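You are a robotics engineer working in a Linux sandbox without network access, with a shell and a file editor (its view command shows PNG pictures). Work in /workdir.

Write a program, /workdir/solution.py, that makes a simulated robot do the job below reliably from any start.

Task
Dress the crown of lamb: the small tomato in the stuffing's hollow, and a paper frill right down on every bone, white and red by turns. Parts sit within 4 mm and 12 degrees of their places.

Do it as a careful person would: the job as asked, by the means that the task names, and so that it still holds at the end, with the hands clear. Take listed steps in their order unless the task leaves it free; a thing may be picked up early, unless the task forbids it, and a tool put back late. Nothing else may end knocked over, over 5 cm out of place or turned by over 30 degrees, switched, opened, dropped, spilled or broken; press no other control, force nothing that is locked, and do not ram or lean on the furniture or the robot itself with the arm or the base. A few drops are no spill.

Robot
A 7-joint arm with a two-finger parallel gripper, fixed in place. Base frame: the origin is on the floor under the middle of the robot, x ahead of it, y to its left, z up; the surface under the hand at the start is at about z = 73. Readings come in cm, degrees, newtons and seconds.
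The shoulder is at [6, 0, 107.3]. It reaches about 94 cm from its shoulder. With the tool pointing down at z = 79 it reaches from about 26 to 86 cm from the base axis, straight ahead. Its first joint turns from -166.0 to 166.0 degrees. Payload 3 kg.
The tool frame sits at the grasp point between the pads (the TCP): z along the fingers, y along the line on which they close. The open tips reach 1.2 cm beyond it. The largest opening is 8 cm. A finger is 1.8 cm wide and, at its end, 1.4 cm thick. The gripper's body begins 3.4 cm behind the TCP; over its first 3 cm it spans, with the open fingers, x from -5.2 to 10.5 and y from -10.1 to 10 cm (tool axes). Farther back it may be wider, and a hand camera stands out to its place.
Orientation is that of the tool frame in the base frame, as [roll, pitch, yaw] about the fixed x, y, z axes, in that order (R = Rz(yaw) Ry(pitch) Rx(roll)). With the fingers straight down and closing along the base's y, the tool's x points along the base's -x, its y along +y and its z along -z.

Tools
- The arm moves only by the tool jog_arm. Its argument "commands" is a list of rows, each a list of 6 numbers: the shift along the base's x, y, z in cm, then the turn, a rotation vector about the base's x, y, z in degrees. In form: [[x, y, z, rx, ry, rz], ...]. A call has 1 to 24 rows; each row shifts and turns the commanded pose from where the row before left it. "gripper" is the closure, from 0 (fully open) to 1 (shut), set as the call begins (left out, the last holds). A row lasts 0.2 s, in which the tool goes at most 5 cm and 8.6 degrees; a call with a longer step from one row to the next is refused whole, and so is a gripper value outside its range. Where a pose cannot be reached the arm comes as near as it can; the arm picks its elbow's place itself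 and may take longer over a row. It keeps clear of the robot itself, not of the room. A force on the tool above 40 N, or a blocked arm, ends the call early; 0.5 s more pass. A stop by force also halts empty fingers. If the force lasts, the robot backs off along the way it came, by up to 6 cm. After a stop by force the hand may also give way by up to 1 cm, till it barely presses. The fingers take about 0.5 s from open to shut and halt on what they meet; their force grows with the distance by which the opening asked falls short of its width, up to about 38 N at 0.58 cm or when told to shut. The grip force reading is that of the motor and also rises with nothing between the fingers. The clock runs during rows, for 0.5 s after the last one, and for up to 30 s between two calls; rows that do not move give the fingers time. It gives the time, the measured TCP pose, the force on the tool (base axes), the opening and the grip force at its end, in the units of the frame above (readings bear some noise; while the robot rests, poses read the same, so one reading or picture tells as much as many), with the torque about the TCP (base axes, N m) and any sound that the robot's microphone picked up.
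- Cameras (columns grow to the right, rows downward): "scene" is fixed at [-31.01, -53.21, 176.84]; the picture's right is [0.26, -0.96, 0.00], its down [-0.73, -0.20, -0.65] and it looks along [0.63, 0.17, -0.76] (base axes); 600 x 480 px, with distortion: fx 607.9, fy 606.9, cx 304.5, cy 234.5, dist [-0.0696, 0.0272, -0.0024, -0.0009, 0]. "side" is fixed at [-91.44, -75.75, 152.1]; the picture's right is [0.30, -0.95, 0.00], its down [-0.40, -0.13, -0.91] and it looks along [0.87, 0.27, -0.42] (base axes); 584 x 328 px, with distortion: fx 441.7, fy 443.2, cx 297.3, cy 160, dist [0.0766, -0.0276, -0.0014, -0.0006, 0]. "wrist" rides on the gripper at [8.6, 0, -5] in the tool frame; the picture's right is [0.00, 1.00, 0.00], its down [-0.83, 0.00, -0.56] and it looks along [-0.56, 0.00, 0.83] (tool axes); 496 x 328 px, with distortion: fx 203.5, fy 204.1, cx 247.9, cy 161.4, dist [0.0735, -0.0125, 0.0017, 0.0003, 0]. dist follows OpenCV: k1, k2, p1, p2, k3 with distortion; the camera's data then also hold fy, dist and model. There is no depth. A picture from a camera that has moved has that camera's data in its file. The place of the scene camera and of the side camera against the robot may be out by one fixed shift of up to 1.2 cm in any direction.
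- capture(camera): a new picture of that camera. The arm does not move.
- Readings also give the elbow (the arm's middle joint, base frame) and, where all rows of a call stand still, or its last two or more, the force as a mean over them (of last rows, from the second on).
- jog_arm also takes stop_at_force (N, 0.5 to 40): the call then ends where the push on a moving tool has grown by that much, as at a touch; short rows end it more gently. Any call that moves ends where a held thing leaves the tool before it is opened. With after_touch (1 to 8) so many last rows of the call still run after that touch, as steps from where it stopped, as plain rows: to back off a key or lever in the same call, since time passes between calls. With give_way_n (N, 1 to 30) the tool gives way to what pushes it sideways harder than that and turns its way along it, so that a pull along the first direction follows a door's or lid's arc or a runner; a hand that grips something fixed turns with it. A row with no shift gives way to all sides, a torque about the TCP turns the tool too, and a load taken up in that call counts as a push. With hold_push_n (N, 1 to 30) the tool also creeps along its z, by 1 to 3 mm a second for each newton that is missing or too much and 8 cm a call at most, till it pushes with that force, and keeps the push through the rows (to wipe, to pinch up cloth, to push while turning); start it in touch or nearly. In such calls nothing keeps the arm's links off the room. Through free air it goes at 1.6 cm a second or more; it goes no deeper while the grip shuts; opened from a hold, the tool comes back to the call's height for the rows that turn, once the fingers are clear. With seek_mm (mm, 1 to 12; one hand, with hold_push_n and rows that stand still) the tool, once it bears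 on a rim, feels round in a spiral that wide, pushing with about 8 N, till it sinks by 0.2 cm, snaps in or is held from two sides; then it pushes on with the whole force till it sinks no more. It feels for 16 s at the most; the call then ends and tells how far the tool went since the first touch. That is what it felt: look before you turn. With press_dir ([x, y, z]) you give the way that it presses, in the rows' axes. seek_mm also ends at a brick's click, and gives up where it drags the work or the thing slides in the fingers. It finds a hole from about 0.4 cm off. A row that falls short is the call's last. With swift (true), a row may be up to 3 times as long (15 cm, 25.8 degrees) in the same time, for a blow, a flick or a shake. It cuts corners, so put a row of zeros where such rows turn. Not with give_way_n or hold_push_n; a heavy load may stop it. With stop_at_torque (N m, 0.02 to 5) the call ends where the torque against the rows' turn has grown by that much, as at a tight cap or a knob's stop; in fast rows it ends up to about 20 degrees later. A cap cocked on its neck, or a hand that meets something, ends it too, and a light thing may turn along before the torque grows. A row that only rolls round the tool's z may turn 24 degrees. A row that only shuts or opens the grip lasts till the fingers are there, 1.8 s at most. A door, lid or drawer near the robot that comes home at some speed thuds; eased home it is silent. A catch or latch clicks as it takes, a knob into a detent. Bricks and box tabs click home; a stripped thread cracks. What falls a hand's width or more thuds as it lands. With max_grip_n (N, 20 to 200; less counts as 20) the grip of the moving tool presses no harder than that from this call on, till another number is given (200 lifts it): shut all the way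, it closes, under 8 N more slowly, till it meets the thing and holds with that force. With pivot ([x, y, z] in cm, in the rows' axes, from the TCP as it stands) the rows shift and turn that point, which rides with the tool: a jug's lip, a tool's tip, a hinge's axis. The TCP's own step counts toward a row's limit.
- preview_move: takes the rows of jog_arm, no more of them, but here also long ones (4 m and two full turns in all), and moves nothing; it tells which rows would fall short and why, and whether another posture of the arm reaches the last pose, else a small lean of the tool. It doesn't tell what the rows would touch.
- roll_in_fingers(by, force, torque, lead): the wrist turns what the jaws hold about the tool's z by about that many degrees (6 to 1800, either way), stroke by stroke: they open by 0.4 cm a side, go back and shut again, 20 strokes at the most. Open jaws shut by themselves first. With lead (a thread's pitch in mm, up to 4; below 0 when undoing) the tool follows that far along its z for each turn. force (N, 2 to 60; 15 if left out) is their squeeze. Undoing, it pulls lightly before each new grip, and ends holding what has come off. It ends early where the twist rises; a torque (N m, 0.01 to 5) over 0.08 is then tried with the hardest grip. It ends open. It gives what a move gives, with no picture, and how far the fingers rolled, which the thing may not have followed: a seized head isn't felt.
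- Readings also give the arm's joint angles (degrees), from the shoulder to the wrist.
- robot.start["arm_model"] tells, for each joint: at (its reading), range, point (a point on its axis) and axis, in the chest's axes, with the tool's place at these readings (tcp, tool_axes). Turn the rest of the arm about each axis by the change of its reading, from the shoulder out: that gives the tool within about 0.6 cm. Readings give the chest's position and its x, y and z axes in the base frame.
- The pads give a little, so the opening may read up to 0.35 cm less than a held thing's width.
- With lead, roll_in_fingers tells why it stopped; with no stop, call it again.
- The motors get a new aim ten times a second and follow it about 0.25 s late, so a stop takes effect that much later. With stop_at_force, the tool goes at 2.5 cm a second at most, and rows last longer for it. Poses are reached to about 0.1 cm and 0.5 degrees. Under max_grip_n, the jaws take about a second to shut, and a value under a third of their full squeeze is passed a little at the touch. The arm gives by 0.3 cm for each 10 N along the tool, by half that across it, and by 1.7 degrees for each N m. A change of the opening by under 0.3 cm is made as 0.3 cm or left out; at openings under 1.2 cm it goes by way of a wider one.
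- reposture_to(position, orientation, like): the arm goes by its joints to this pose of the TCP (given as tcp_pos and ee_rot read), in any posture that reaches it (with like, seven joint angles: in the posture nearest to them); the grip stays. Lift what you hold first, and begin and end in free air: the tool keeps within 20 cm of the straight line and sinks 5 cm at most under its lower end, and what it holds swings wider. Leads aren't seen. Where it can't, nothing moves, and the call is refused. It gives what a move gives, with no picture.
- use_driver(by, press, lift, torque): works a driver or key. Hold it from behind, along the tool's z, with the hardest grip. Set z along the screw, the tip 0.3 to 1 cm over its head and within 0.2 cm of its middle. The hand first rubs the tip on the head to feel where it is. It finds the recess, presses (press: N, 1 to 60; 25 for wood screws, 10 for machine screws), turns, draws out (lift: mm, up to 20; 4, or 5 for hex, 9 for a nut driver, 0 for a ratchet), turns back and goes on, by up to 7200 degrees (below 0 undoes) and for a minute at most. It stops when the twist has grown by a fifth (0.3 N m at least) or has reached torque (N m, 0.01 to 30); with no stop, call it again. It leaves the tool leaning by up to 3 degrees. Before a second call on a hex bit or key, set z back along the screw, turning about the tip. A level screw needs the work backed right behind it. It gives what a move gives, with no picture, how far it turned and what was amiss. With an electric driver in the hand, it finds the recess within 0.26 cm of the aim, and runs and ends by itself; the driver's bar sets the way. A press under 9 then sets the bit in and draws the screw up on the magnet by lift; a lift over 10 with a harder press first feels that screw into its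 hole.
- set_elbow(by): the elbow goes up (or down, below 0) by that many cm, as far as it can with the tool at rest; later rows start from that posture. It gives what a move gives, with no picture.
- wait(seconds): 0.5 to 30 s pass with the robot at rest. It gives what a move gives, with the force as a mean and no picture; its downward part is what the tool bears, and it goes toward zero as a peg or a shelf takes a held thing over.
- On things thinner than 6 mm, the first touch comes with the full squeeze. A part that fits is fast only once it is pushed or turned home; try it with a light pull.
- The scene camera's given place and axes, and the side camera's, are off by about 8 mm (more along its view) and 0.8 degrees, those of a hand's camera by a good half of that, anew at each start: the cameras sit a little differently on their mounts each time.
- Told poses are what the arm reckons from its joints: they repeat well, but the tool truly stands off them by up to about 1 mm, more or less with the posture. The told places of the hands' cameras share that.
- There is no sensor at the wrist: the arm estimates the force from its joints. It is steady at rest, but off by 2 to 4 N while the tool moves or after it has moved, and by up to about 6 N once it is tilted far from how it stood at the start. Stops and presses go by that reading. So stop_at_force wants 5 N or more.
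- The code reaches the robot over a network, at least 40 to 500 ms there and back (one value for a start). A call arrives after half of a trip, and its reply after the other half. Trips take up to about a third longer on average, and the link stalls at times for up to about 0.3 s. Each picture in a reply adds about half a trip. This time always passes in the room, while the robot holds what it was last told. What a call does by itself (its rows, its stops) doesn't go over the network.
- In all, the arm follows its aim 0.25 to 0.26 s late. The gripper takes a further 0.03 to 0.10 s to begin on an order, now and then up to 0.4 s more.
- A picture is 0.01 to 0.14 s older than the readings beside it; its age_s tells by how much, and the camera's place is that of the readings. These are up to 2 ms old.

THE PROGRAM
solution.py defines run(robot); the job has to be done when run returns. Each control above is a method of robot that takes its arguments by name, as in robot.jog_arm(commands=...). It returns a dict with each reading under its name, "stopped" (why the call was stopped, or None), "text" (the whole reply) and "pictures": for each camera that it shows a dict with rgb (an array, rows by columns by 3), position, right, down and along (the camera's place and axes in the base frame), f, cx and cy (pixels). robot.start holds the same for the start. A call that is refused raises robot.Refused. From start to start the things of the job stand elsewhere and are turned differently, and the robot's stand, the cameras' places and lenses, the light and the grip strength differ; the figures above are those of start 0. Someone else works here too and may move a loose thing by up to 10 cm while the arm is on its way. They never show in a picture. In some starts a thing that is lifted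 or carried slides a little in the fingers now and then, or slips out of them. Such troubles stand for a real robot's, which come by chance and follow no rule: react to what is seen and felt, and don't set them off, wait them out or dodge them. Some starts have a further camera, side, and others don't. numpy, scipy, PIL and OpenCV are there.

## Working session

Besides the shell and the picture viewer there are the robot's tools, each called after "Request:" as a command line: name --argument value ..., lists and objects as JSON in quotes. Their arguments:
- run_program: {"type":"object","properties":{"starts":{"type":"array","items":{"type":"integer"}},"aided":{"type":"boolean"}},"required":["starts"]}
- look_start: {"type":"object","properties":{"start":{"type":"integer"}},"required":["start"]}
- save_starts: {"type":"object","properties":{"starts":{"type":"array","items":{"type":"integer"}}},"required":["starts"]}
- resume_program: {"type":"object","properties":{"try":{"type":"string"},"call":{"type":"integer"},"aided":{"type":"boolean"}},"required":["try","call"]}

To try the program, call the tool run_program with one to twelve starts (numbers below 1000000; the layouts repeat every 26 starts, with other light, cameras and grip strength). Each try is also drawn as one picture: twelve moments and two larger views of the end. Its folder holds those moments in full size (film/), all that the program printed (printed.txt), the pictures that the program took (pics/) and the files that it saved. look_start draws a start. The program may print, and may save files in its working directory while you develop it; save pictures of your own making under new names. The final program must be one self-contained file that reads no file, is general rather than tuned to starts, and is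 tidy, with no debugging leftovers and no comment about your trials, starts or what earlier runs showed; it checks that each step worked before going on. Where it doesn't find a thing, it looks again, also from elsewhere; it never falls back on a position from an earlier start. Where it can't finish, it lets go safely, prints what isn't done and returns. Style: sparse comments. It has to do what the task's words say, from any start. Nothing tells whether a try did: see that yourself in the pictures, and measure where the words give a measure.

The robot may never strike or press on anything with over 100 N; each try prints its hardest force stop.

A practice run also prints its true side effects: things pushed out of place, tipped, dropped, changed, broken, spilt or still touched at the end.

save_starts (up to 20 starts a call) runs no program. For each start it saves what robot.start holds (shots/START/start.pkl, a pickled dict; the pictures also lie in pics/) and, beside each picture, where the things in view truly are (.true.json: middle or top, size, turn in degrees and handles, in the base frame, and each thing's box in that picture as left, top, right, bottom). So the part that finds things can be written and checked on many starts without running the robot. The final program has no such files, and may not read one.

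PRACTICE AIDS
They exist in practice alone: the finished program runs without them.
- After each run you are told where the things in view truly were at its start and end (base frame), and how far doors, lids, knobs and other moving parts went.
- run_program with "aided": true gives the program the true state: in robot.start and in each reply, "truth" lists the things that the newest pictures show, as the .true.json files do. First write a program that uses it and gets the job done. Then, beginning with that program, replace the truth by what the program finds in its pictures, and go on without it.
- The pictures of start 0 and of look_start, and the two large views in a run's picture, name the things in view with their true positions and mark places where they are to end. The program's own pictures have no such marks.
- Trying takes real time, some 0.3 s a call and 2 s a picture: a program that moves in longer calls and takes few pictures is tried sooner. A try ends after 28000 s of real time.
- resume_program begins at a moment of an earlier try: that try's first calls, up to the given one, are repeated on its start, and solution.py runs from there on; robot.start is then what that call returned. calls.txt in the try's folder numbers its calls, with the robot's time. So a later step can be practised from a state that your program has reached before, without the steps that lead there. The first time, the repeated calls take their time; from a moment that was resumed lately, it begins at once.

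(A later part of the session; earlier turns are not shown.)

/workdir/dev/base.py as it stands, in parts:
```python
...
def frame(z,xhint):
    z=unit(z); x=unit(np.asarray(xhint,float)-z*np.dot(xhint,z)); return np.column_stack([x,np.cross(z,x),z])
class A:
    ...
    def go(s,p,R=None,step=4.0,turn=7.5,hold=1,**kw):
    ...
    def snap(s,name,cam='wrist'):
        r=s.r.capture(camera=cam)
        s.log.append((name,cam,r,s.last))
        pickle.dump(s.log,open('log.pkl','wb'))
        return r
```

```bash
cd /workdir; ls -R runs/004_start9 | head -60; cat runs/004_start9/calls.txt; cut -c1-600 runs/004_start9/printed.txt | head -40
```

```text
runs/004_start9:
calls.txt
film
film.png
log.pkl
pics
printed.txt
solution.py

runs/004_start9/film:
00_0s.png
01_6s.png
02_6s.png
03_12s.png
04_18s.png
05_18s.png
06_24s.png
07_24s.png
08_31s.png
09_32s.png
10_32s.png
11_33s.png

runs/004_start9/pics:
000_scene.json
000_scene.png
000_side.json
000_side.png
000_wrist.json
000_wrist.png
002_wrist.json
002_wrist.png
005_wrist.json
005_wrist.png
008_wrist.json
008_wrist.png
010_wrist.json
010_wrist.png
013_wrist.json
013_wrist.png
017_wrist.json
017_wrist.png
019_wrist.json
019_wrist.png
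023_wrist.json
023_wrist.png
025_wrist.json
025_wrist.png
028_wrist.json
028_wrist.png
029_scene.json
029_scene.png
030_side.json
030_side.png
1 1.7 s jog_arm
2 2.0 s capture
3 2.5 s preview_move
4 4.4 s jog_arm
5 4.8 s capture
6 6.3 s jog_arm
7 6.6 s capture
8 9.0 s jog_arm
9 9.3 s capture
10 11.7 s jog_arm
11 12.0 s capture
12 15.6 s jog_arm
13 17.9 s jog_arm
14 18.2 s capture
15 20.5 s jog_arm
16 20.9 s capture
17 24.4 s jog_arm
18 26.1 s jog_arm
19 26.4 s capture
20 29.0 s jog_arm
21 29.4 s capture
22 31.1 s jog_arm
23 31.4 s capture
24 31.9 s capture
25 32.5 s capture
[{'name': 'paper frill', 'centre': [56.3, 26.0, 76.4], 'size': [2.6, 2.6, 4.8], 'yaw': 90.0, 'tilt': 0, 'foot_top_z': [74.0, 78.8]}, {'name': 'paper frill', 'centre': [66.6, 26.9, 76.4], 'size': [2.6, 2.6, 4.8], 'yaw': 24.0, 'tilt': 0, 'foot_top_z': [74.0, 78.8]}, {'name': 'paper frill', 'centre': [56.4, 20.4, 76.4], 'size': [2.6, 2.6, 4.8], 'yaw': 90.0, 'tilt': 0, 'foot_top_z': [74.0, 78.8]}, {'name': 'paper frill', 'centre': [68.0, 20.5, 76.4], 'size': [2.6, 2.6, 4.8], 'yaw': 90.0, 'tilt': 0, 'foot_top_z': [74.0, 78.8]}, {'name': 'paper frill', 'centre': [45.5, 5.5, 75.4], 'size': [2.6, 2.6,
go [ 50.  -3. 106.] err [ 0.08 -0.03 -0.07] [-0.   0.1  0.1] None q [9.5, -17.9, -12.8, 139.3, -4.6, 58.3, -0.4] F [-0.4, -0.4, 0.1] gap 8.0 0.1 t 1.7 []
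t: 1.7
tcp_pos: [50.08, -3.03, 105.93]
ee_rot: [-180.0, -0.1, -179.9]
ft_force: [-0.4, -0.4, 0.1]
ft_torque: [0.14, 0.16, 0.06]
finger_gap: 8.0
grasp_force: 0.1
joint angles: [9.5, -17.9, -12.8, 139.3, -4.6, 58.3, -0.4]
elbow: [4.3, -2.11, 139.79]
joints allow a turn about the tool's z of: [120.0, -250.0]
chest position: [-0.0, -0.0, 107.31]
chest axes: [[1.0, 0.0, 0.0], [0.0, 1.0, 0.0], [0.0, 0.0, 1.0]]
dict_keys(['stopped', 'text', 't', 'tcp_pos', 'ee_rot', 'ft_force', 'ft_torque', 'finger_gap', 'grasp_force', 'joint angles', 'elbow', "joints allow a turn about the tool's z of", 'chest position', 'chest axes', 'truth', 'pictures'])
dict_keys(['stopped', 'text', 'taken', 'truth', 'pictures']) taken
[{'name': 'paper frill', 'centre': [56.3, 26.0, 76.4], 'size': [2.6, 2.6, 4.8], 'yaw': 90.0, 'tilt': 0, 'foot_top_z': [74.0, 78.8]}, {'name': 'paper frill', 'centre': [66.6, 26.9, 76.4], 'size': [2.6, 2.6, 4.8], 'yaw': 24.0, 'tilt': 0, 'foot_top_z': [74.0, 78.8]}, {'name': 'paper frill', 'centre': [56.4, 20.4, 76.4], 'size': [2.6, 2.6, 4.8], 'yaw': 90.0, 'tilt': 0, 'foot_top_z': [74.0, 78.8]}, {'name': 'paper frill', 'centre': [68.0, 20.5, 76.4], 'size': [2.6, 2.6, 4.8], 'yaw': 90.0, 'tilt': 0, 'foot_top_z': [74.0, 78.8]}, {'name': 'paper frill', 'centre': [45.5, 5.5, 75.4], 'size': [2.6, 2.6,
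{'stopped': None, 'text': 'would fall short: row 2 (row 2: the arm is stretched; short by 16.0 cm and 0.0 degrees; no clear posture reaches the last pose from here)', 'would fall short': 'row 2 (row 2: the arm is stretched; short by 16.0 cm and 0.0 degrees; no clear posture reaches the last pose from here)', 'truth': [{'name': 'paper frill', 'centre': [56.3, 26.0, 76.4], 'size': [2.6, 2.6, 4.8], 'yaw': 90.0, 'tilt': 0, 'foot_top_z': [74.0, 78.8]}, {'name': 'paper frill', 'centre': [66.6, 26.9, 76.4], 'size': [2.6, 2.6, 4.8], 'yaw': 24.0, 'tilt': 0, 'foot_top_z': [74.0, 78.8]}, {'name': 'paper 
go [60. -3. 96.] err [ 0.03  0.   -0.04] [-0.   0.1  0.1] None q [10.1, 7.3, -13.4, 127.2, 2.3, 45.7, -4.9] F [-0.6, -1.0, 1.2] gap 8.0 0.0 t 4.4 []
go [64.5 -3.  93. ] err [ 0.05 -0.03 -0.02] [-0.  -0.   0.1] None q [9.1, 17.1, -12.5, 118.7, 5.1, 44.8, -6.6] F [-1.1, -1.9, 0.1] gap 8.0 0.0 t 6.3 []
go [64.5 -3.  94. ] err [-0.02  0.    0.04] [ 0. -0. -0.] None q [14.6, 16.4, -18.1, 118.5, 7.0, 46.1, 37.3] F [-0.8, -1.7, -2.1] gap 8.0 0.1 t 9.0 []
go [64.5 -3.  94. ] err [ 0.   -0.03 -0.01] [-0.1 -0.1 -0.2] None q [19.8, 17.0, -23.6, 118.4, 9.2, 46.2, 80.9] F [-0.8, -1.5, 0.3] gap 8.0 0.0 t 11.7 []
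go [64.5 -3.  94. ] err [0.07 0.02 0.01] [-0.1  0.  -0.1] None q [8.1, 16.1, -11.3, 118.2, 4.2, 46.1, -5.7] F [0.7, 0.5, -0.3] gap 8.0 0.2 t 15.6 []
go [64.5 -3.  94. ] err [ 0.06  0.03 -0.02] [-0.21  0.07 -0.2 ] None q [2.5, 15.8, -5.5, 118.3, 1.8, 46.0, -48.9] F [-0.2, -2.1, -1.4] gap 8.0 0.0 t 17.9 []
go [64.5 -3.  94. ] err [0.04 0.02 0.01] [0.1 0.1 0. ] None q [-3.2, 15.7, 0.3, 118.3, 0.0, 46.1, -92.9] F [-1.3, -1.7, -0.3] gap 8.0 0.1 t 20.5 []
go [ 66.  -3. 100.] err [-0.02 -0.04  0.05] [-0.1  0.1 -0.1] None q [9.0, 13.4, -12.6, 112.2, 3.4, 54.8, -5.1] F [-1.6, -0.4, -0.6] gap 8.0 0.0 t 24.4 []
go [ 74.  -3. 102.] err [-0.03 -0.04  0.02] [-0.19 -0.1   0.03] None q [7.9, 16.8, -11.0, 111.6, 7.5, 30.2, -7.8] F [-1.5, -1.9, -0.7] gap 8.0 0.0 t 26.1 []
go [60. 20. 96.] err [-0.07  0.1   0.03] [-0.1 -0.2 -0.1] None q [24.3, 12.3, -4.0, 120.1, 0.9, 47.6, 20.0] F [-0.9, -0.5, -0.4] gap 8.0 0.0 t 29.0 []
go [60. 22. 86.] err [-0.04  0.06  0.  ] [-0.1 -0.2 -0.1] None q [25.0, 23.7, -2.7, 120.4, 1.6, 35.8, 21.3] F [-2.0, -0.5, 1.4] gap 8.0 0.1 t 31.1 []
```

```bash
cd /workdir; cat > mont.py <<'E'
import sys,cv2,numpy as np
out=sys.argv[1]; cols=int(sys.argv[2]); sc=float(sys.argv[3]); ims=[]
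for f in sys.argv[4:]:
    im=cv2.imread(f); im=cv2.resize(im,None,fx=sc,fy=sc,interpolation=cv2.INTER_CUBIC)
    cv2.putText(im,f.split('/')[-1][:-4],(4,14),0,.5,(0,255,0),1); ims.append(im)
h=max(i.shape[0] for i in ims); w=max(i.shape[1] for i in ims)
ims=[np.pad(i,((0,h-i.shape[0]),(0,w-i.shape[1]),(0,0))) for i in ims]
while len(ims)%cols: ims.append(ims[0]*0)
cv2.imwrite(out,np.vstack([np.hstack(ims[i:i+cols]) for i in range(0,len(ims),cols)]))
E
P=runs/004_start9/pics; python3 mont.py v/a.png 2 1.9 $P/002_wrist.png $P/005_wrist.png $P/008_wrist.png $P/013_wrist.png;  python3 mont.py v/b.png 2 1.9 $P/019_wrist.png $P/023_wrist.png $P/025_wrist.png $P/028_wrist.png
```

```text
(no output)
```

View /workdir/v/a.png

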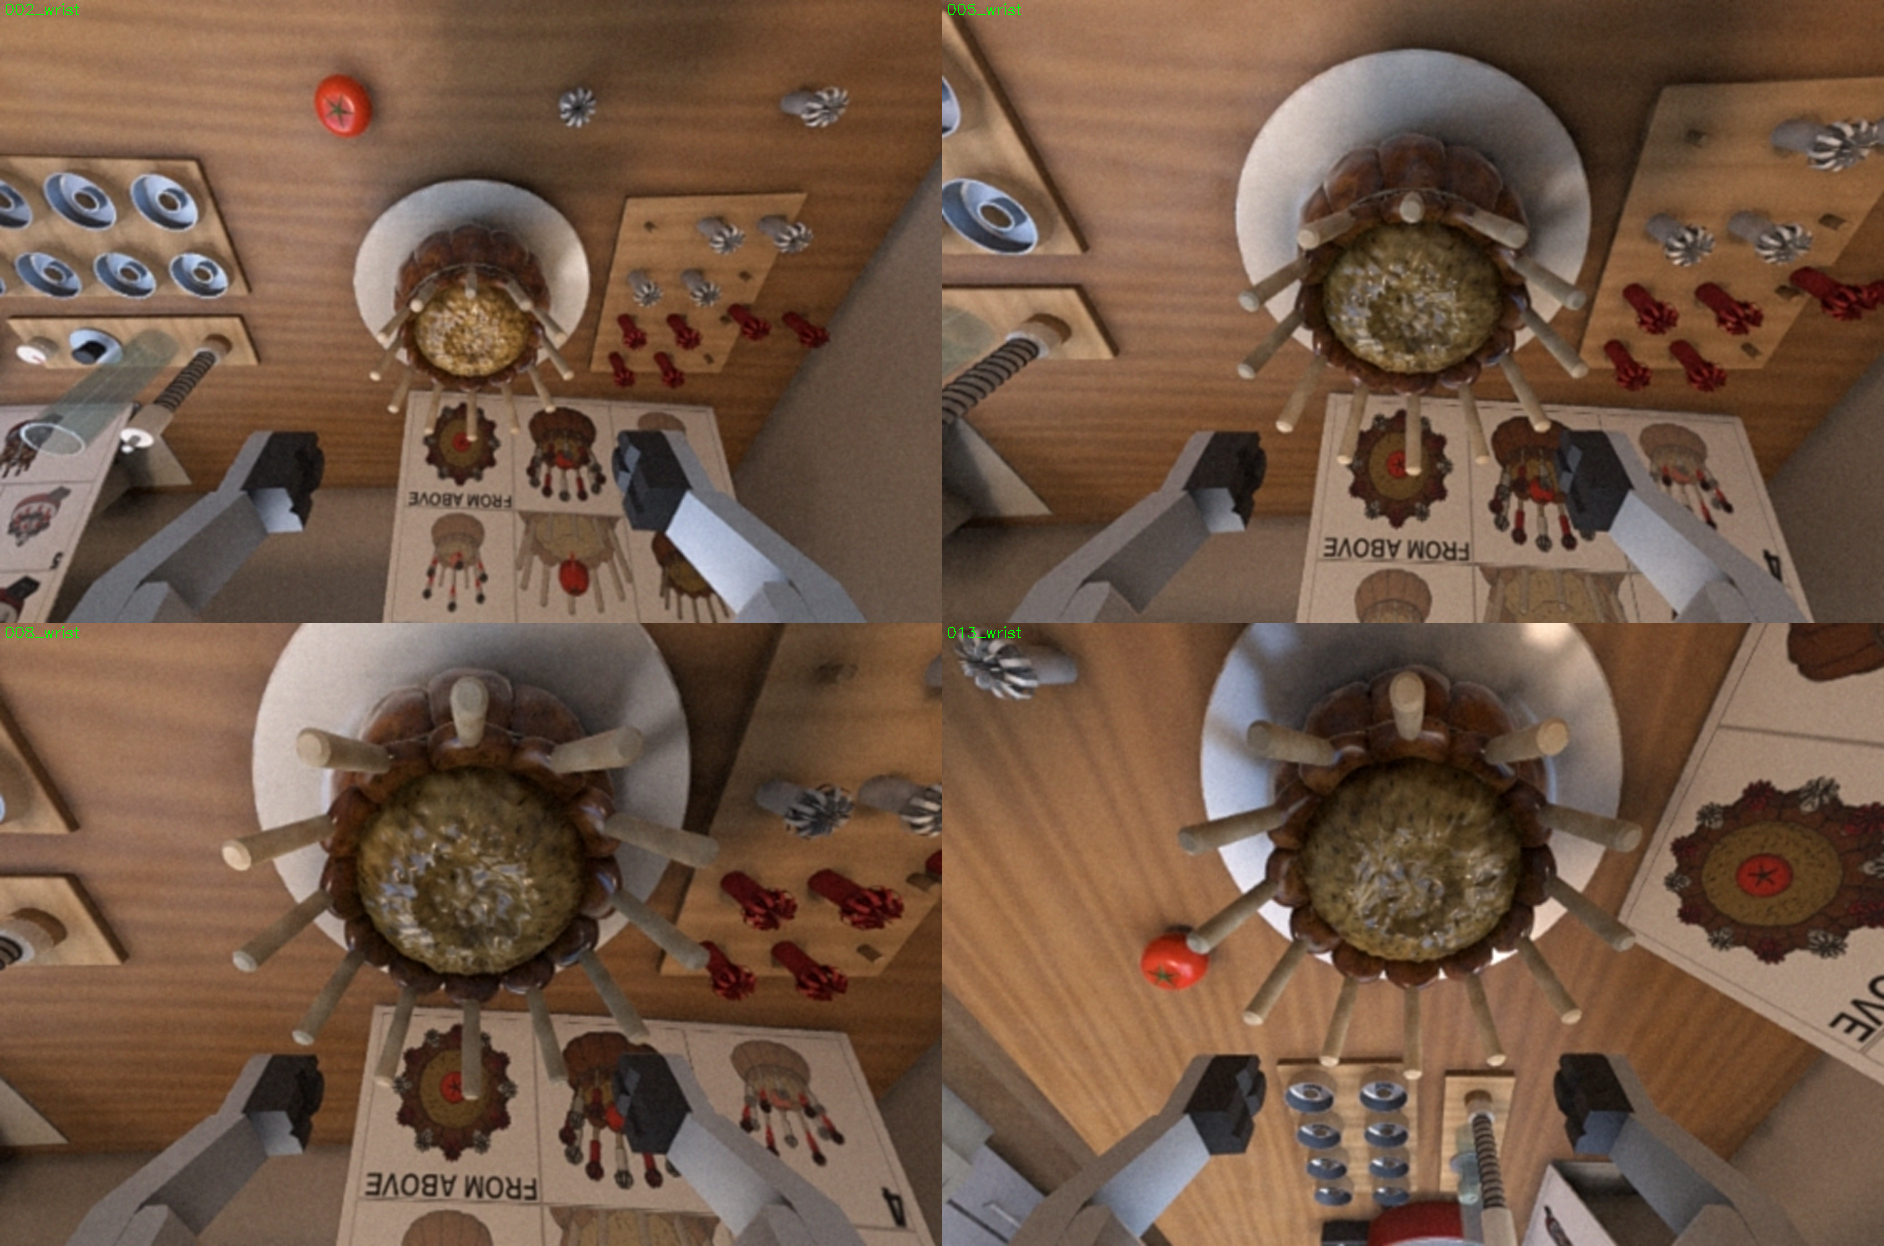

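View /workdir/v/b.png

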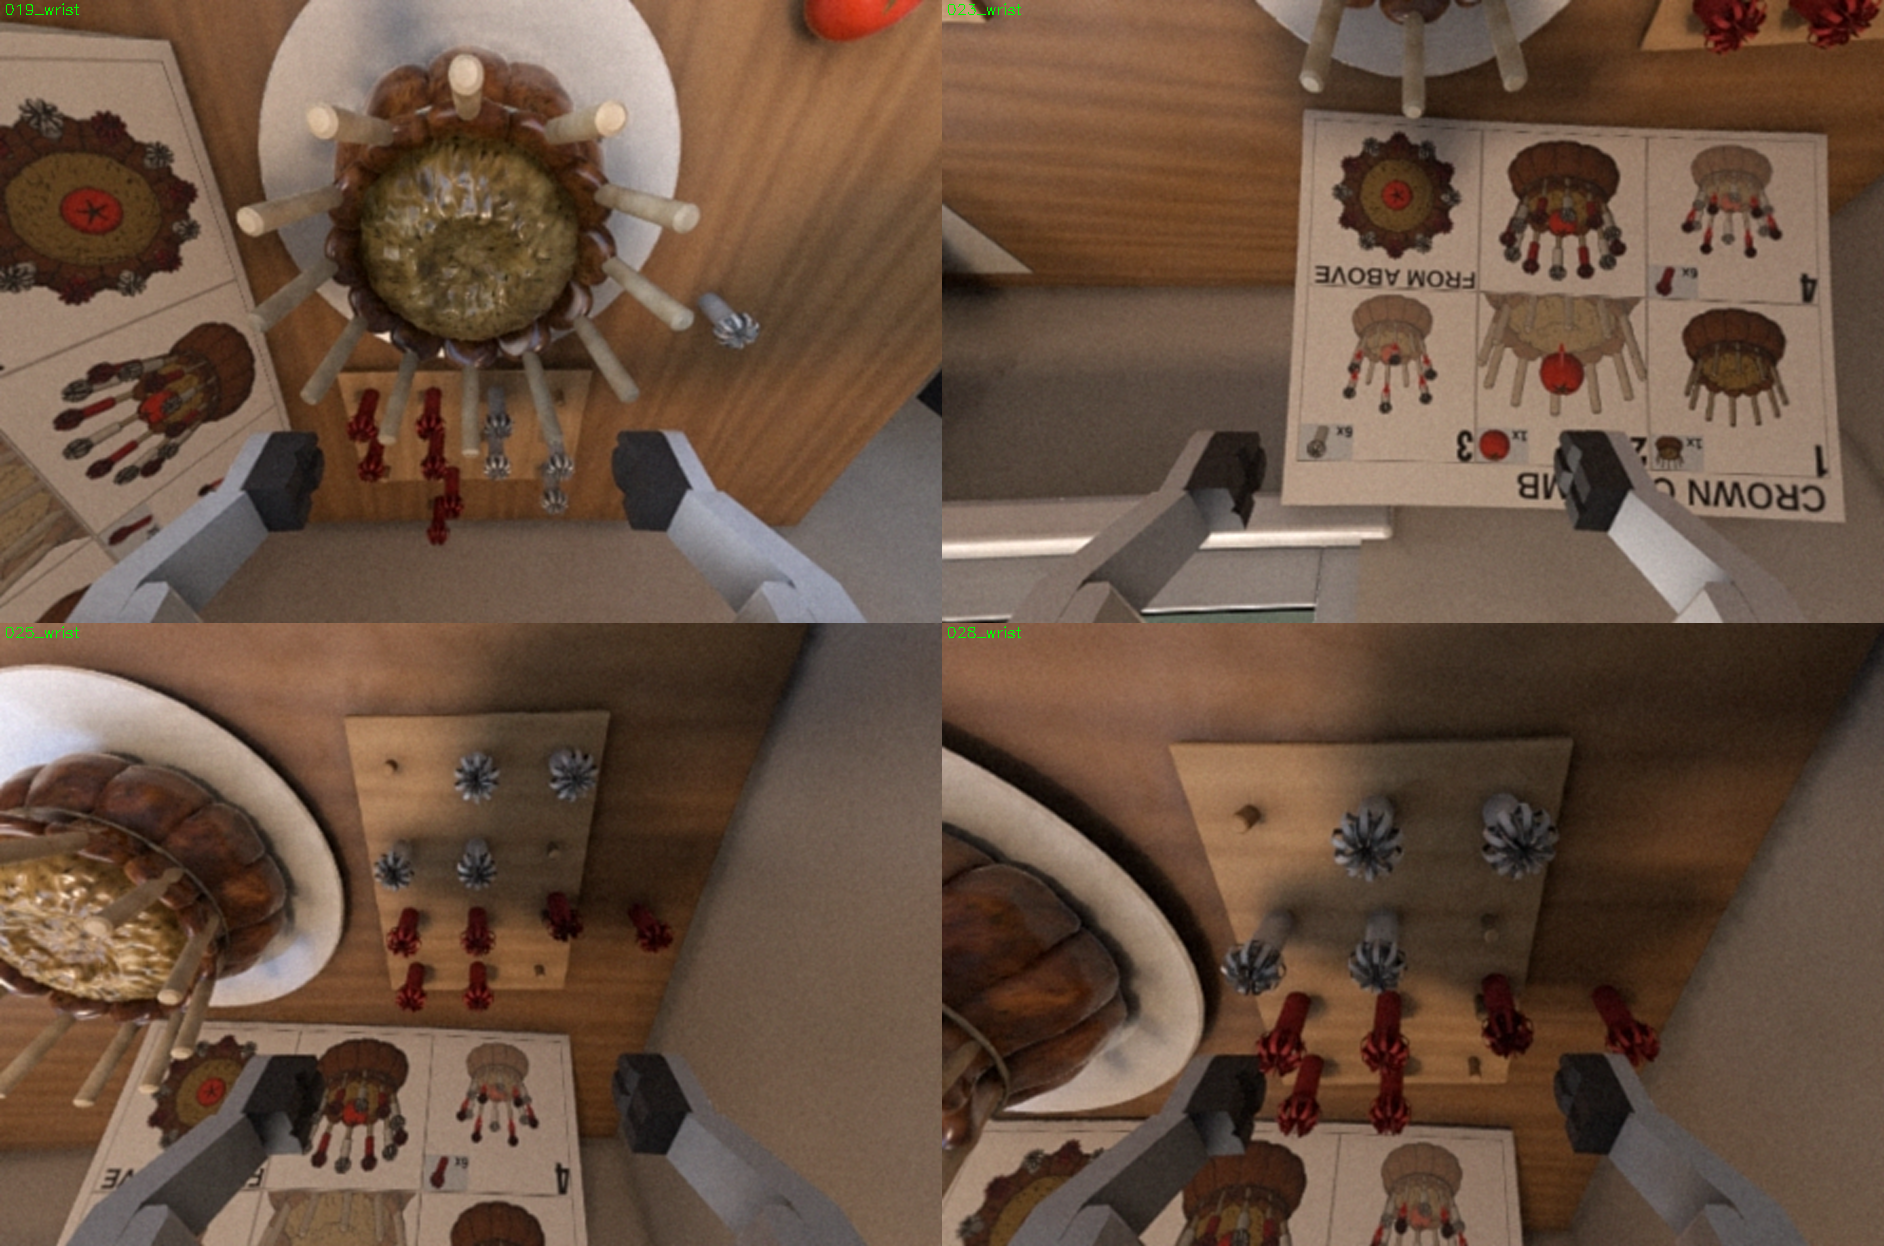

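```bash
cd /workdir; cat > dev/cam.py <<'E'
import numpy as np, cv2, pickle
from scipy.spatial.transform import Rotation as Rot
from scipy.optimize import least_squares
from scipy import ndimage as ndi
class View:
    def __init__(s,pic):
        s.rgb=np.asarray(pic['rgb']); s.p0=np.array(pic['position'],float)
        s.R0=Rot.from_matrix(np.column_stack([pic['right'],pic['down'],pic['along']])).as_matrix()
        s.f=np.array([pic['f'],pic.get('fy',pic['f'])]); s.c=np.array([pic['cx'],pic['cy']]); s.k=np.array(pic.get('dist',[0]*5),float)
        s.set(np.zeros(6))
    def set(s,e):
        s.p=s.p0+s.R0@e[:3]; s.R=s.R0@Rot.from_rotvec(e[3:],degrees=True).as_matrix()
    def proj(s,P):
        q=(np.asarray(P,float)-s.p)@s.R; x=q[...,0]/q[...,2]; y=q[...,1]/q[...,2]
        r=x*x+y*y; k=s.k; d=1+r*(k[0]+r*(k[1]+r*k[4]))
        return np.stack([x*d+2*k[2]*x*y+k[3]*(r+2*x*x), y*d+k[2]*(r+2*y*y)+2*k[3]*x*y],-1)*s.f+s.c
    def ray(s,uv):
        uv=np.asarray(uv,float); K=np.array([[s.f[0],0,s.c[0]],[0,s.f[1],s.c[1]],[0,0,1]])
        n=cv2.undistortPoints(uv.reshape(-1,1,2),K,s.k).reshape(uv.shape)
        d=np.concatenate([n,np.ones(n.shape[:-1]+(1,))],-1)@s.R.T
        return d/np.linalg.norm(d,axis=-1,keepdims=True)
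    def plane(s,uv,z):
        d=s.ray(uv); return s.p+d*((z-s.p[2])/d[...,2])[...,None]
def load(run):
    return [(n,c,View(r['pictures'][c]),l) for n,c,r,l in pickle.load(open(run+'/log.pkl','rb'))]
def tri(vs,uvs):
    A=np.zeros((3,3)); b=np.zeros(3)
    for v,u in zip(vs,uvs):
        d=v.ray(u); M=np.eye(3)-np.outer(d,d); A+=M; b+=M@v.p
    return np.linalg.solve(A,b)
E
cat > t1.py <<'E'
import sys; sys.path.insert(0,'dev')
from cam import *
L=load('runs/004_start9'); V=[l[2] for l in L if l[1]=='wrist']
names=['002','005','008','010','013','017','019','023','025','028']
# rough hand clicks (montage coordinates /1.9)
c008=[(470,695-623),(312,745-623),(236,853-623),(245,960-623),(301,1035-623),(384,1080-623),(470,1093-623),(556,1077-623),(640,1031-623),(700,955-623),(705,848-623),(627,743-623)]
for u in c008:
    P=V[2].plane(np.array(u)/1.9-.25,87.2)-[64.5,-3,0]; print(P.round(2),np.hypot(*P[:2]).round(2),np.degrees(np.arctan2(P[1],P[0])).round(1))
def sample(im,uv):
    return np.stack([ndi.map_coordinates(im[...,c],[uv[...,1],uv[...,0]],order=1,mode='nearest') for c in range(3)],-1)
def model(x,v):
    cx,cy,yaw,R,zt,lean,r0,r1,Rp,zp=x[:10]; v.set(x[10:16])
    a=np.radians(yaw+30*np.arange(12)); rad=np.c_[np.cos(a),np.sin(a),0*a]; l=np.radians(lean)
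    ax=rad*np.sin(l)+[0,0,np.cos(l)]; tip=[cx,cy,zt]+R*rad
    pts=[];nrm=[]
    for s in np.linspace(.5,3.5,7):
        c=tip-s*ax; n=np.cross(ax,c-v.p); n/=np.linalg.norm(n,axis=1)[:,None]
        for sg in(-1,1): pts.append(c+sg*n*(r0+(r1-r0)*s/4)); nrm.append(sg*n)
    n=np.cross(ax,tip-v.p); n/=np.linalg.norm(n,axis=1)[:,None]; m=np.cross(n,ax)
    for t in(-.5,0,.5):
        w=m*np.cos(t)+n*np.sin(t); pts.append(tip+w*x[16]); nrm.append(w)
    a=np.radians(np.arange(0,360,6)); rad=np.c_[np.cos(a),np.sin(a),0*a]
    pts.append([cx,cy,zp]+Rp*rad); nrm.append(rad)
    P=np.vstack(pts);N=np.vstack(nrm); u=v.proj(P); d=v.proj(P+.02*N)-u
    return u,d/np.linalg.norm(d,axis=1)[:,None]
x=np.array([64.5,-3,0,8.3,87.2,17,.45,.45,13,75,0,0,0,0,0,0,.33])
use=V[1:7]
for w in(8,6,4,3,2,2,1.5):
    obs=[]
    for v in use:
        u,n=model(x,v); im=cv2.GaussianBlur(np.sqrt(v.rgb.astype('f4')),(0,0),.7)
        t=np.arange(-w,w+.01,.25); q=u[:,None]+t[None,:,None]*n[:,None]
        g=np.linalg.norm(sample(im,q+.5*n[:,None])-sample(im,q-.5*n[:,None]),axis=-1)
        k=(g*np.exp(-.5*(t/w)**2)).argmax(1); ok=(u>3).all(1)&(u<[492,324]).all(1)&(k>0)&(k<len(t)-1)
        obs.append((q[np.arange(len(u)),k],n,ok*np.minimum(g.max(1),1)))
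    def res(x):
        return np.concatenate([((model(x,v)[0]-q)*n).sum(1)*ok for v,(q,n,ok) in zip(use,obs)]+[[(x[9]-75)*30,(x[16]-.33)*20]])
    s=least_squares(res,x,loss='cauchy',f_scale=w/6); x=s.x; print(w,x.round(3),np.median(abs(s.fun[s.fun!=0])))
ims=[]
for v in use:
    im=cv2.resize(v.rgb[:,:,::-1],None,fx=3,fy=3,interpolation=cv2.INTER_CUBIC)
    for u in model(x,v)[0]: cv2.circle(im,tuple(np.round(u*3+1).astype(int)),1,(0,255,0),-1)
    ims.append(im)
cv2.imwrite('v/a.png',ims[1])
E
python3 t1.py
```

```text
[-7.82e+00  2.00e-02  8.72e+01] 7.82 179.9
[-6.72 -3.98 87.2 ] 7.81 -149.4
[-3.81 -6.85 87.2 ] 7.84 -119.1
[ 0.19 -7.88 87.2 ] 7.88 -88.6
[ 4.09 -6.88 87.2 ] 8.01 -59.3
[ 7.12 -3.88 87.2 ] 8.11 -28.6
[8.12e+00 2.00e-02 8.72e+01] 8.12 0.1
[ 6.89  3.89 87.2 ] 7.92 29.5
[ 3.83  6.91 87.2 ] 7.9 61.0
[-6.00e-02  8.02e+00  8.72e+01] 8.02 90.4
[-3.99  6.86 87.2 ] 7.94 120.1
[-6.78  3.97 87.2 ] 7.86 149.6
8 [ 6.4609e+01 -2.8650e+00 -2.2400e-01  8.2780e+00  8.7275e+01  1.6780e+01
  4.6500e-01  4.7200e-01  1.2904e+01  7.5000e+01  1.6900e-01 -7.8000e-02
 -4.9100e-01  1.1000e-02 -2.3600e-01  4.2600e-01  4.0100e-01] 0.5670543602648271
6 [ 6.4620e+01 -2.8480e+00 -1.5400e-01  8.3270e+00  8.7511e+01  1.6068e+01
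  4.7300e-01  4.6400e-01  1.3012e+01  7.5000e+01  2.2100e-01  3.7000e-02
 -8.1300e-01  1.0100e-01 -3.5000e-01  3.4700e-01  4.1200e-01] 0.34148205396424014
4 [ 6.4623e+01 -2.8470e+00 -7.7000e-02  8.3290e+00  8.7546e+01  1.5898e+01
  4.7500e-01  4.6700e-01  1.3038e+01  7.5000e+01  2.0700e-01  7.5000e-02
 -8.6500e-01  1.5300e-01 -2.9900e-01  2.8700e-01  4.1400e-01] 0.2761089088894969
3 [ 6.4625e+01 -2.8470e+00 -7.2000e-02  8.3310e+00  8.7566e+01  1.5865e+01
  4.7400e-01  4.6900e-01  1.3050e+01  7.5000e+01  2.0600e-01  9.3000e-02
 -8.8400e-01  1.7500e-01 -2.9600e-01  2.9200e-01  4.1100e-01] 0.25518699197210193
2 [ 6.4625e+01 -2.8470e+00 -6.8000e-02  8.3370e+00  8.7562e+01  1.5862e+01
  4.7600e-01  4.6900e-01  1.3062e+01  7.5000e+01  2.0300e-01  9.6000e-02
 -8.9900e-01  1.8800e-01 -2.8500e-01  2.9100e-01  4.1500e-01] 0.24383604689827526
2 [ 6.4625e+01 -2.8480e+00 -5.6000e-02  8.3340e+00  8.7553e+01  1.5838e+01
  4.7500e-01  4.7000e-01  1.3056e+01  7.5000e+01  2.0300e-01  9.2000e-02
 -8.8800e-01  1.8900e-01 -2.8600e-01  2.8000e-01  4.1600e-01] 0.24578321499481182
1.5 [ 6.4626e+01 -2.8480e+00 -6.9000e-02  8.3370e+00  8.7553e+01  1.5819e+01
  4.7500e-01  4.7000e-01  1.3062e+01  7.5000e+01  2.0400e-01  9.5000e-02
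 -8.9900e-01  1.9500e-01 -2.9100e-01  2.9200e-01  4.2000e-01] 0.2346506086301787
```

View /workdir/v/a.png

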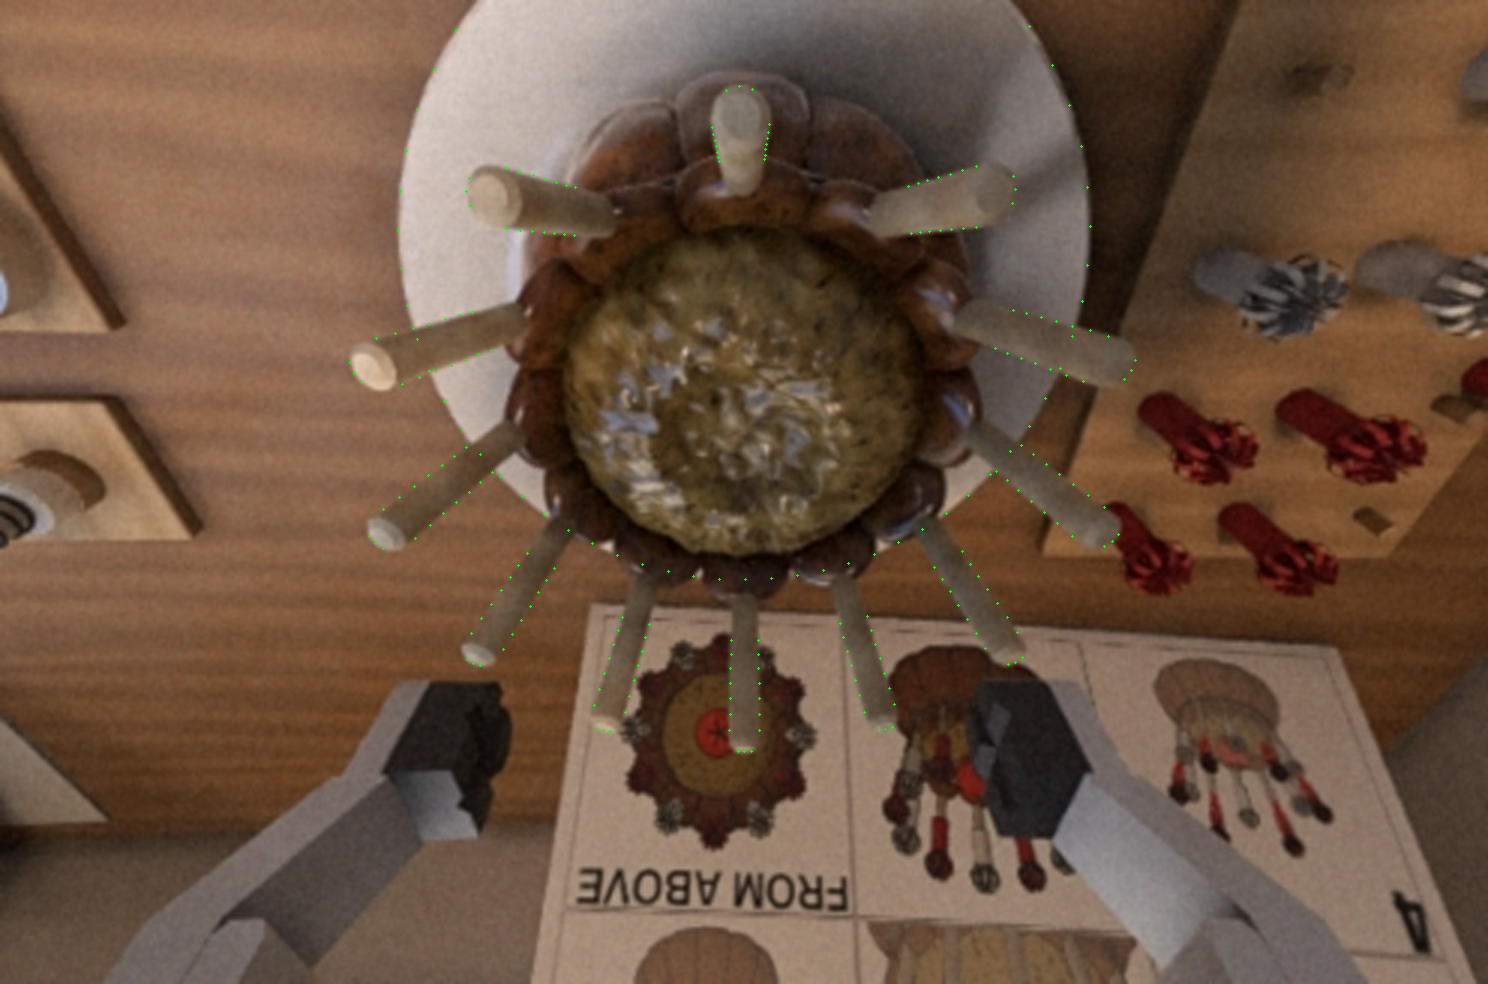

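```bash
cd /workdir; cat dev/base.py > solution.py; cat >> solution.py <<'E'
def near(r,p):
    T=[t for t in r['truth']]
    return min(T,key=lambda t:np.linalg.norm(np.array(t['centre'])-p))
def run(robot):
    a=A(robot)
    D=frame([0,0,-1],[-1,0,0])
    def grip(g,**k):
        r=robot.jog_arm(commands=[[0]*6]*4,gripper=1-g/8,**k); a.last=r
        print('  ask',g,'gap',r['finger_gap'],'f',r['grasp_force'],r['stopped'],r['t'])
    a.go([45.5,5.5,88],D,gripper=.5)
    a.go([45.6,5.6,77.0]); a.snap('pre')
    for g in(3.2,2.9,2.6,2.3): grip(g)
    a.go([45.6,5.6,85]); r=a.snap('held'); print(near(r,[45.5,5.5,83]))
    a.go([45.6,5.6,77.05]); grip(4); a.go([45.6,5.6,85]); r=a.snap('after'); print(near(r,[45.5,5.5,75]))
    a.go([46.1,24.3,85]); a.go([46.1,24.3,75.6]); a.snap('pre')
    for g in(3.2,2.9,2.6,2.3,2.0,1.7,1.4):
        grip(g)
        if a.last['grasp_force']>10: break
    a.go([46.1,24.3,85]); r=a.snap('held'); print(near(r,[46,24.2,84]))
    a.go([46.1,24.3,75.65]); grip(4); a.go([46.1,24.3,85]); r=a.snap('after'); print(near(r,[46,24.2,75]))
    a.go([45.7,-13.5,85],gripper=0); a.go([45.7,-13.5,75]); a.snap('pre')
    for g in(5.5,5.2,4.9,4.6,4.3,4.0):
        grip(g)
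        if a.last['grasp_force']>3: break
    a.go([45.7,-13.5,95]); r=a.snap('held'); print(near(r,[45.7,-13.5,95]))
    a.go([64.6,-2.9,95]); a.snap('held')
    r=a.go([64.6,-2.9,82],stop_at_force=5); r=a.snap('held');print(near(r,[64.5,-3,85]))
    grip(5.6); a.go([64.6,-2.9,95]); r=a.snap('after'); print([t for t in r['truth'] if 'tom' in t['name']])
    a.snap('s','scene')
E
```

```text
(no output)
```

Request:
run_program --starts '[9]' --aided true

```text
start 9: the program ran to its end; ended at 71 s after 47 calls; force stops 0; side effects: none; picture: runs/005_start9/film.png
truly, at the start (base frame, cm): paper frill middle [56.3, 26.0, 76.4], turned 90.0 degrees; paper frill middle [66.6, 26.9, 76.4], turned 24.0 degrees; paper frill middle [56.4, 20.4, 76.4], turned 90.0 degrees; paper frill middle [68.0, 20.5, 76.4], turned 90.0 degrees; paper frill middle [45.5, 5.5, 75.4], turned 60.0 degrees; paper frill middle [68.0, 14.9, 76.4], turned 90.0 degrees; paper frill middle [46.0, 24.2, 75.4], turned 97.0 degrees; paper frill middle [68.4, 34.1, 75.4], turned -76.0 degrees; paper frill middle [62.2, 20.5, 76.4], turned 90.0 degrees; paper frill middle [73.8, 20.6, 76.4], turned 90.0 degrees; paper frill middle [62.2, 14.9, 76.4], turned 90.0 degrees; paper frill middle [73.8, 15.0, 76.4], turned 90.0 degrees; small tomato middle [45.6, -13.6, 74.8], turned 80.0 degrees; lamb crown roast middle [64.5, -3.0, 80.5], turned -90.0 degrees
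truly, at the end (base frame, cm): paper frill middle [56.3, 26.0, 76.4], turned 90.0 degrees; paper frill middle [66.6, 26.9, 76.4], turned 24.0 degrees; paper frill middle [56.4, 20.4, 76.4], turned 90.0 degrees; paper frill middle [68.0, 20.5, 76.4], turned 90.0 degrees; paper frill middle [45.5, 5.5, 75.4], turned 60.0 degrees; paper frill middle [68.0, 14.9, 76.4], turned 90.0 degrees; paper frill middle [46.0, 24.1, 75.4], turned 113.0 degrees; paper frill middle [68.4, 34.1, 75.4], turned -76.0 degrees; paper frill middle [62.2, 20.5, 76.4], turned 90.0 degrees; paper frill middle [73.8, 20.6, 76.4], turned 90.0 degrees; paper frill middle [62.2, 14.9, 76.4], turned 90.0 degrees; paper frill middle [73.8, 15.0, 76.4], turned 90.0 degrees; small tomato middle [64.6, -2.9, 83.9], turned 80.0 degrees; lamb crown roast middle [64.5, -3.0, 80.5], turned -90.0 degrees; serving platter middle [64.5, -3.0, 74.0], turned 90.0 degrees; crown roast leaflet middle [91.6, 8.6, 86.3], turned -94.0 degrees
5. ] err [-0.02 -0.07  0.03] [ 0.  -0.1  0.1] None q [27.0, 10.8, 3.9, 143.7, -1.7, 25.5, 32.3] F [-1.3, -0.5, 1.5] gap 4.02 0.1 t 41.3 []
{'name': 'paper frill', 'centre': [46.0, 24.1, 75.4], 'size': [2.6, 2.6, 4.8], 'yaw': 113.0, 'tilt': 0, 'foot_top_z': [73.0, 77.8]}
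go [ 45.7 -13.5  85. ] err [-0.05 -0.06 -0.02] [-0.  -0.   0.1] None q [-2.5, 5.1, -15.7, 152.8, 3.7, 22.4, -21.6] F [-0.4, 1.6, 1.2] gap 8.0 0.1 t 44.8 []
go [ 45.7 -13.5  75. ] err [-0.04  0.02 -0.02] [-0.  -0.   0.1] None q [-8.4, 24.3, -6.2, 148.7, 19.9, 7.5, -33.9] F [0.4, -0.5, -0.3] gap 8.0 0.0 t 46.4 []
  ask 5.5 gap 5.5 f 0.0 None 48.7
  ask 5.2 gap 5.2 f 0.0 None 50.4
  ask 4.9 gap 4.9 f 0.1 None 52.0
  ask 4.6 gap 4.6 f 0.0 None 53.6
  ask 4.3 gap 4.37 f 3.6 None 55.2
go [ 45.7 -13.5  95. ] err [-0.05 -0.09 -0.02] [-0.  -0.   0.1] None q [1.0, -11.5, -20.5, 150.9, -6.3, 40.0, -14.4] F [-0.3, -0.1, 0.5] gap 4.37 2.8 t 57.2 []
{'name': 'small tomato', 'centre': [45.7, -13.6, 94.8], 'size': [4.6, 4.6, 3.6], 'yaw': 80.0, 'tilt': 0, 'foot_top_z': [93.0, 96.6]}
go [64.6 -2.9 95. ] err [-0.01  0.03  0.  ] [-0.  -0.   0.1] None q [8.8, 15.2, -12.1, 117.9, 4.2, 47.4, -5.8] F [-0.2, -2.3, 1.4] gap 4.37 2.9 t 60.0 []
go [64.6 -2.9 82. ] err [ 0.   -0.02  2.33] [-0.  -0.   0.1] stopped in row 4: the force on the tool changed by as much as was asked; the commanded pose now lies on the row's line, as far along as the tool got q [7.1, 26.6, -9.8, 119.3, 7.7, 34.7, -8.2] F [-0.5, -0.5, 0.2] gap 4.37 2.4 t 66.0 []
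t: 66.0
tcp_pos: [64.6, -2.92, 84.33]
ee_rot: [-180.0, 0.0, -179.9]
ft_force: [-0.5, -0.5, 0.2]
ft_torque: [-0.07, 0.1, 0.13]
finger_gap: 4.37
grasp_force: 2.4
joint angles: [7.1, 26.6, -9.8, 119.3, 7.7, 34.7, -8.2]
elbow: [27.39, 1.21, 131.89]
joints allow a turn about the tool's z of: [160.0, -240.0]
chest position: [-0.0, -0.0, 107.31]
chest axes: [[1.0, 0.0, 0.0], [0.0, 1.0, 0.0], [0.0, 0.0, 1.0]]
stopped in row 4: the force on the tool changed by as much as was asked; the commanded pose now lies on the row's line, as far along as the tool got
{'name': 'small tomato', 'centre': [64.6, -3.0, 84.2], 'size': [4.6, 4.6, 3.6], 'yaw': 80.0, 'tilt': 0, 'foot_top_z': [82.4, 85.9]}
  ask 5.6 gap 5.57 f 0.0 None 68.1
go [64.6 -2.9 95. ] err [-0.03 -0.02  0.06] [0. 0. 0.] None q [8.2, 15.0, -11.4, 118.0, 4.0, 47.3, -5.7] F [0.9, 0.1, 0.1] gap 5.57 0.1 t 69.7 []
[{'name': 'small tomato', 'centre': [64.6, -2.9, 83.9], 'size': [4.6, 4.6, 3.6], 'yaw': 80.0, 'tilt': 1, 'foot_top_z': [82.1, 85.7]}]
```

```bash
cd /workdir; cut -c1-200 runs/005_start9/printed.txt | head -34; P=runs/005_start9/pics; ls $P/*wrist.png;  python3 mont.py v/a.png 3 1.3 $(ls $P/*wrist.png | tail -n +2)
```

```text
go [45.5  5.5 88. ] err [ 0.03  0.01 -0.06] [-0.  -0.   0.1] None q [13.1, -3.2, -5.3, 156.6, -0.7, 26.6, 8.3] F [-1.5, 0.7, 0.5] gap 4.0 0.1 t 2.1 []
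go [45.6  5.6 77. ] err [-0.03 -0.01 -0.03] [-0.  -0.   0.1] None q [11.4, 18.6, -2.2, 153.8, 5.2, 7.7, 4.0] F [-0.7, 0.4, 1.1] gap 4.0 0.0 t 3.7 []
  ask 3.2 gap 3.2 f 0.1 None 6.0
  ask 2.9 gap 2.9 f 0.0 None 7.7
  ask 2.6 gap 2.6 f 0.1 None 9.3
  ask 2.3 gap 2.46 f 6.3 None 10.9
go [45.6  5.6 85. ] err [0. 0. 0.] [ 0.  -0.1  0.1] None q [13.9, 2.5, -5.7, 156.4, 0.6, 21.1, 7.5] F [-0.6, 0.1, 1.6] gap 2.46 7.0 t 12.4 []
{'name': 'paper frill', 'centre': [45.5, 5.5, 83.4], 'size': [2.6, 2.6, 4.8], 'yaw': 60.0, 'tilt': 0, 'foot_top_z': [81.0, 85.8]}
go [45.6   5.6  77.05] err [ 0.02 -0.04 -0.04] [-0.  -0.   0.1] None q [11.8, 18.5, -2.5, 153.7, 5.8, 7.8, 3.6] F [-0.2, -0.7, 1.2] gap 2.46 6.5 t 14.3 []
  ask 4 gap 3.96 f 0.0 None 16.1
go [45.6  5.6 85. ] err [-0.02 -0.06  0.  ] [ 0.  -0.1  0.1] None q [14.5, 2.5, -6.4, 156.4, 0.7, 21.0, 7.4] F [-0.6, -0.4, -0.4] gap 3.96 0.0 t 17.5 []
{'name': 'paper frill', 'centre': [45.5, 5.5, 75.4], 'size': [2.6, 2.6, 4.8], 'yaw': 60.0, 'tilt': 0, 'foot_top_z': [73.0, 77.8]}
go [46.1 24.3 85. ] err [-0.07  0.01 -0.01] [-0.1 -0.   0.1] None q [27.7, 10.9, 3.3, 143.6, -1.6, 25.5, 32.3] F [-0.2, -1.9, -0.2] gap 3.96 0.1 t 20.0 []
go [46.1 24.3 75.6] err [-0.04  0.02 -0.01] [-0.  -0.   0.1] None q [28.8, 26.5, 1.8, 140.7, -3.6, 12.8, 33.8] F [-0.1, 0.0, 0.2] gap 3.96 0.2 t 21.6 []
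  ask 3.2 gap 3.16 f 0.0 None 23.9
  ask 2.9 gap 2.86 f 0.0 None 25.6
  ask 2.6 gap 2.56 f 0.1 None 27.2
  ask 2.3 gap 2.26 f 0.1 None 28.8
  ask 2.0 gap 1.96 f 0.0 None 30.4
  ask 1.7 gap 1.66 f 0.1 None 32.0
  ask 1.4 gap 1.52 f 8.1 None 33.9
go [46.1 24.3 85. ] err [-0.02 -0.04  0.04] [-0.  -0.   0.1] None q [27.4, 10.8, 3.6, 143.6, -1.6, 25.6, 32.2] F [-1.8, 0.7, 0.1] gap 1.52 8.2 t 35.5 []
{'name': 'paper frill', 'centre': [46.1, 24.2, 85.0], 'size': [2.6, 2.6, 4.8], 'yaw': 112.0, 'tilt': 0, 'foot_top_z': [82.6, 87.4]}
go [46.1  24.3  75.65] err [-0.01  0.01 -0.02] [ 0.  -0.1  0.1] None q [28.6, 26.5, 1.9, 140.7, -3.9, 12.8, 34.0] F [-2.3, -1.1, 1.2] gap 1.52 8.3 t 37.6 []
  ask 4 gap 4.02 f 0.1 None 39.5
go [46.1 24.3 85. ] err [-0.02 -0.07  0.03] [ 0.  -0.1  0.1] None q [27.0, 10.8, 3.9, 143.7, -1.7, 25.5, 32.3] F [-1.3, -0.5, 1.5] gap 4.02 0.1 t 41.3 []
{'name': 'paper frill', 'centre': [46.0, 24.1, 75.4], 'size': [2.6, 2.6, 4.8], 'yaw': 113.0, 'tilt': 0, 'foot_top_z': [73.0, 77.8]}
go [ 45.7 -13.5  85. ] err [-0.05 -0.06 -0.02] [-0.  -0.   0.1] None q [-2.5, 5.1, -15.7, 152.8, 3.7, 22.4, -21.6] F [-0.4, 1.6, 1.2] gap 8.0 0.1 t 44.8 []
go [ 45.7 -13.5  75. ] err [-0.04  0.02 -0.02] [-0.  -0.   0.1] None q [-8.4, 24.3, -6.2, 148.7, 19.9, 7.5, -33.9] F [0.4, -0.5, -0.3] gap 8.0 0.0 t 46.4 []
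  ask 5.5 gap 5.5 f 0.0 None 48.7
  ask 5.2 gap 5.2 f 0.0 None 50.4
  ask 4.9 gap 4.9 f 0.1 None 52.0
  ask 4.6 gap 4.6 f 0.0 None 53.6
  ask 4.3 gap 4.37 f 3.6 None 55.2
runs/005_start9/pics/000_wrist.png
runs/005_start9/pics/003_wrist.png
runs/005_start9/pics/011_wrist.png
runs/005_start9/pics/016_wrist.png
runs/005_start9/pics/019_wrist.png
runs/005_start9/pics/031_wrist.png
runs/005_start9/pics/036_wrist.png
runs/005_start9/pics/040_wrist.png
runs/005_start9/pics/049_wrist.png
runs/005_start9/pics/051_wrist.png
runs/005_start9/pics/054_wrist.png
runs/005_start9/pics/057_wrist.png
```

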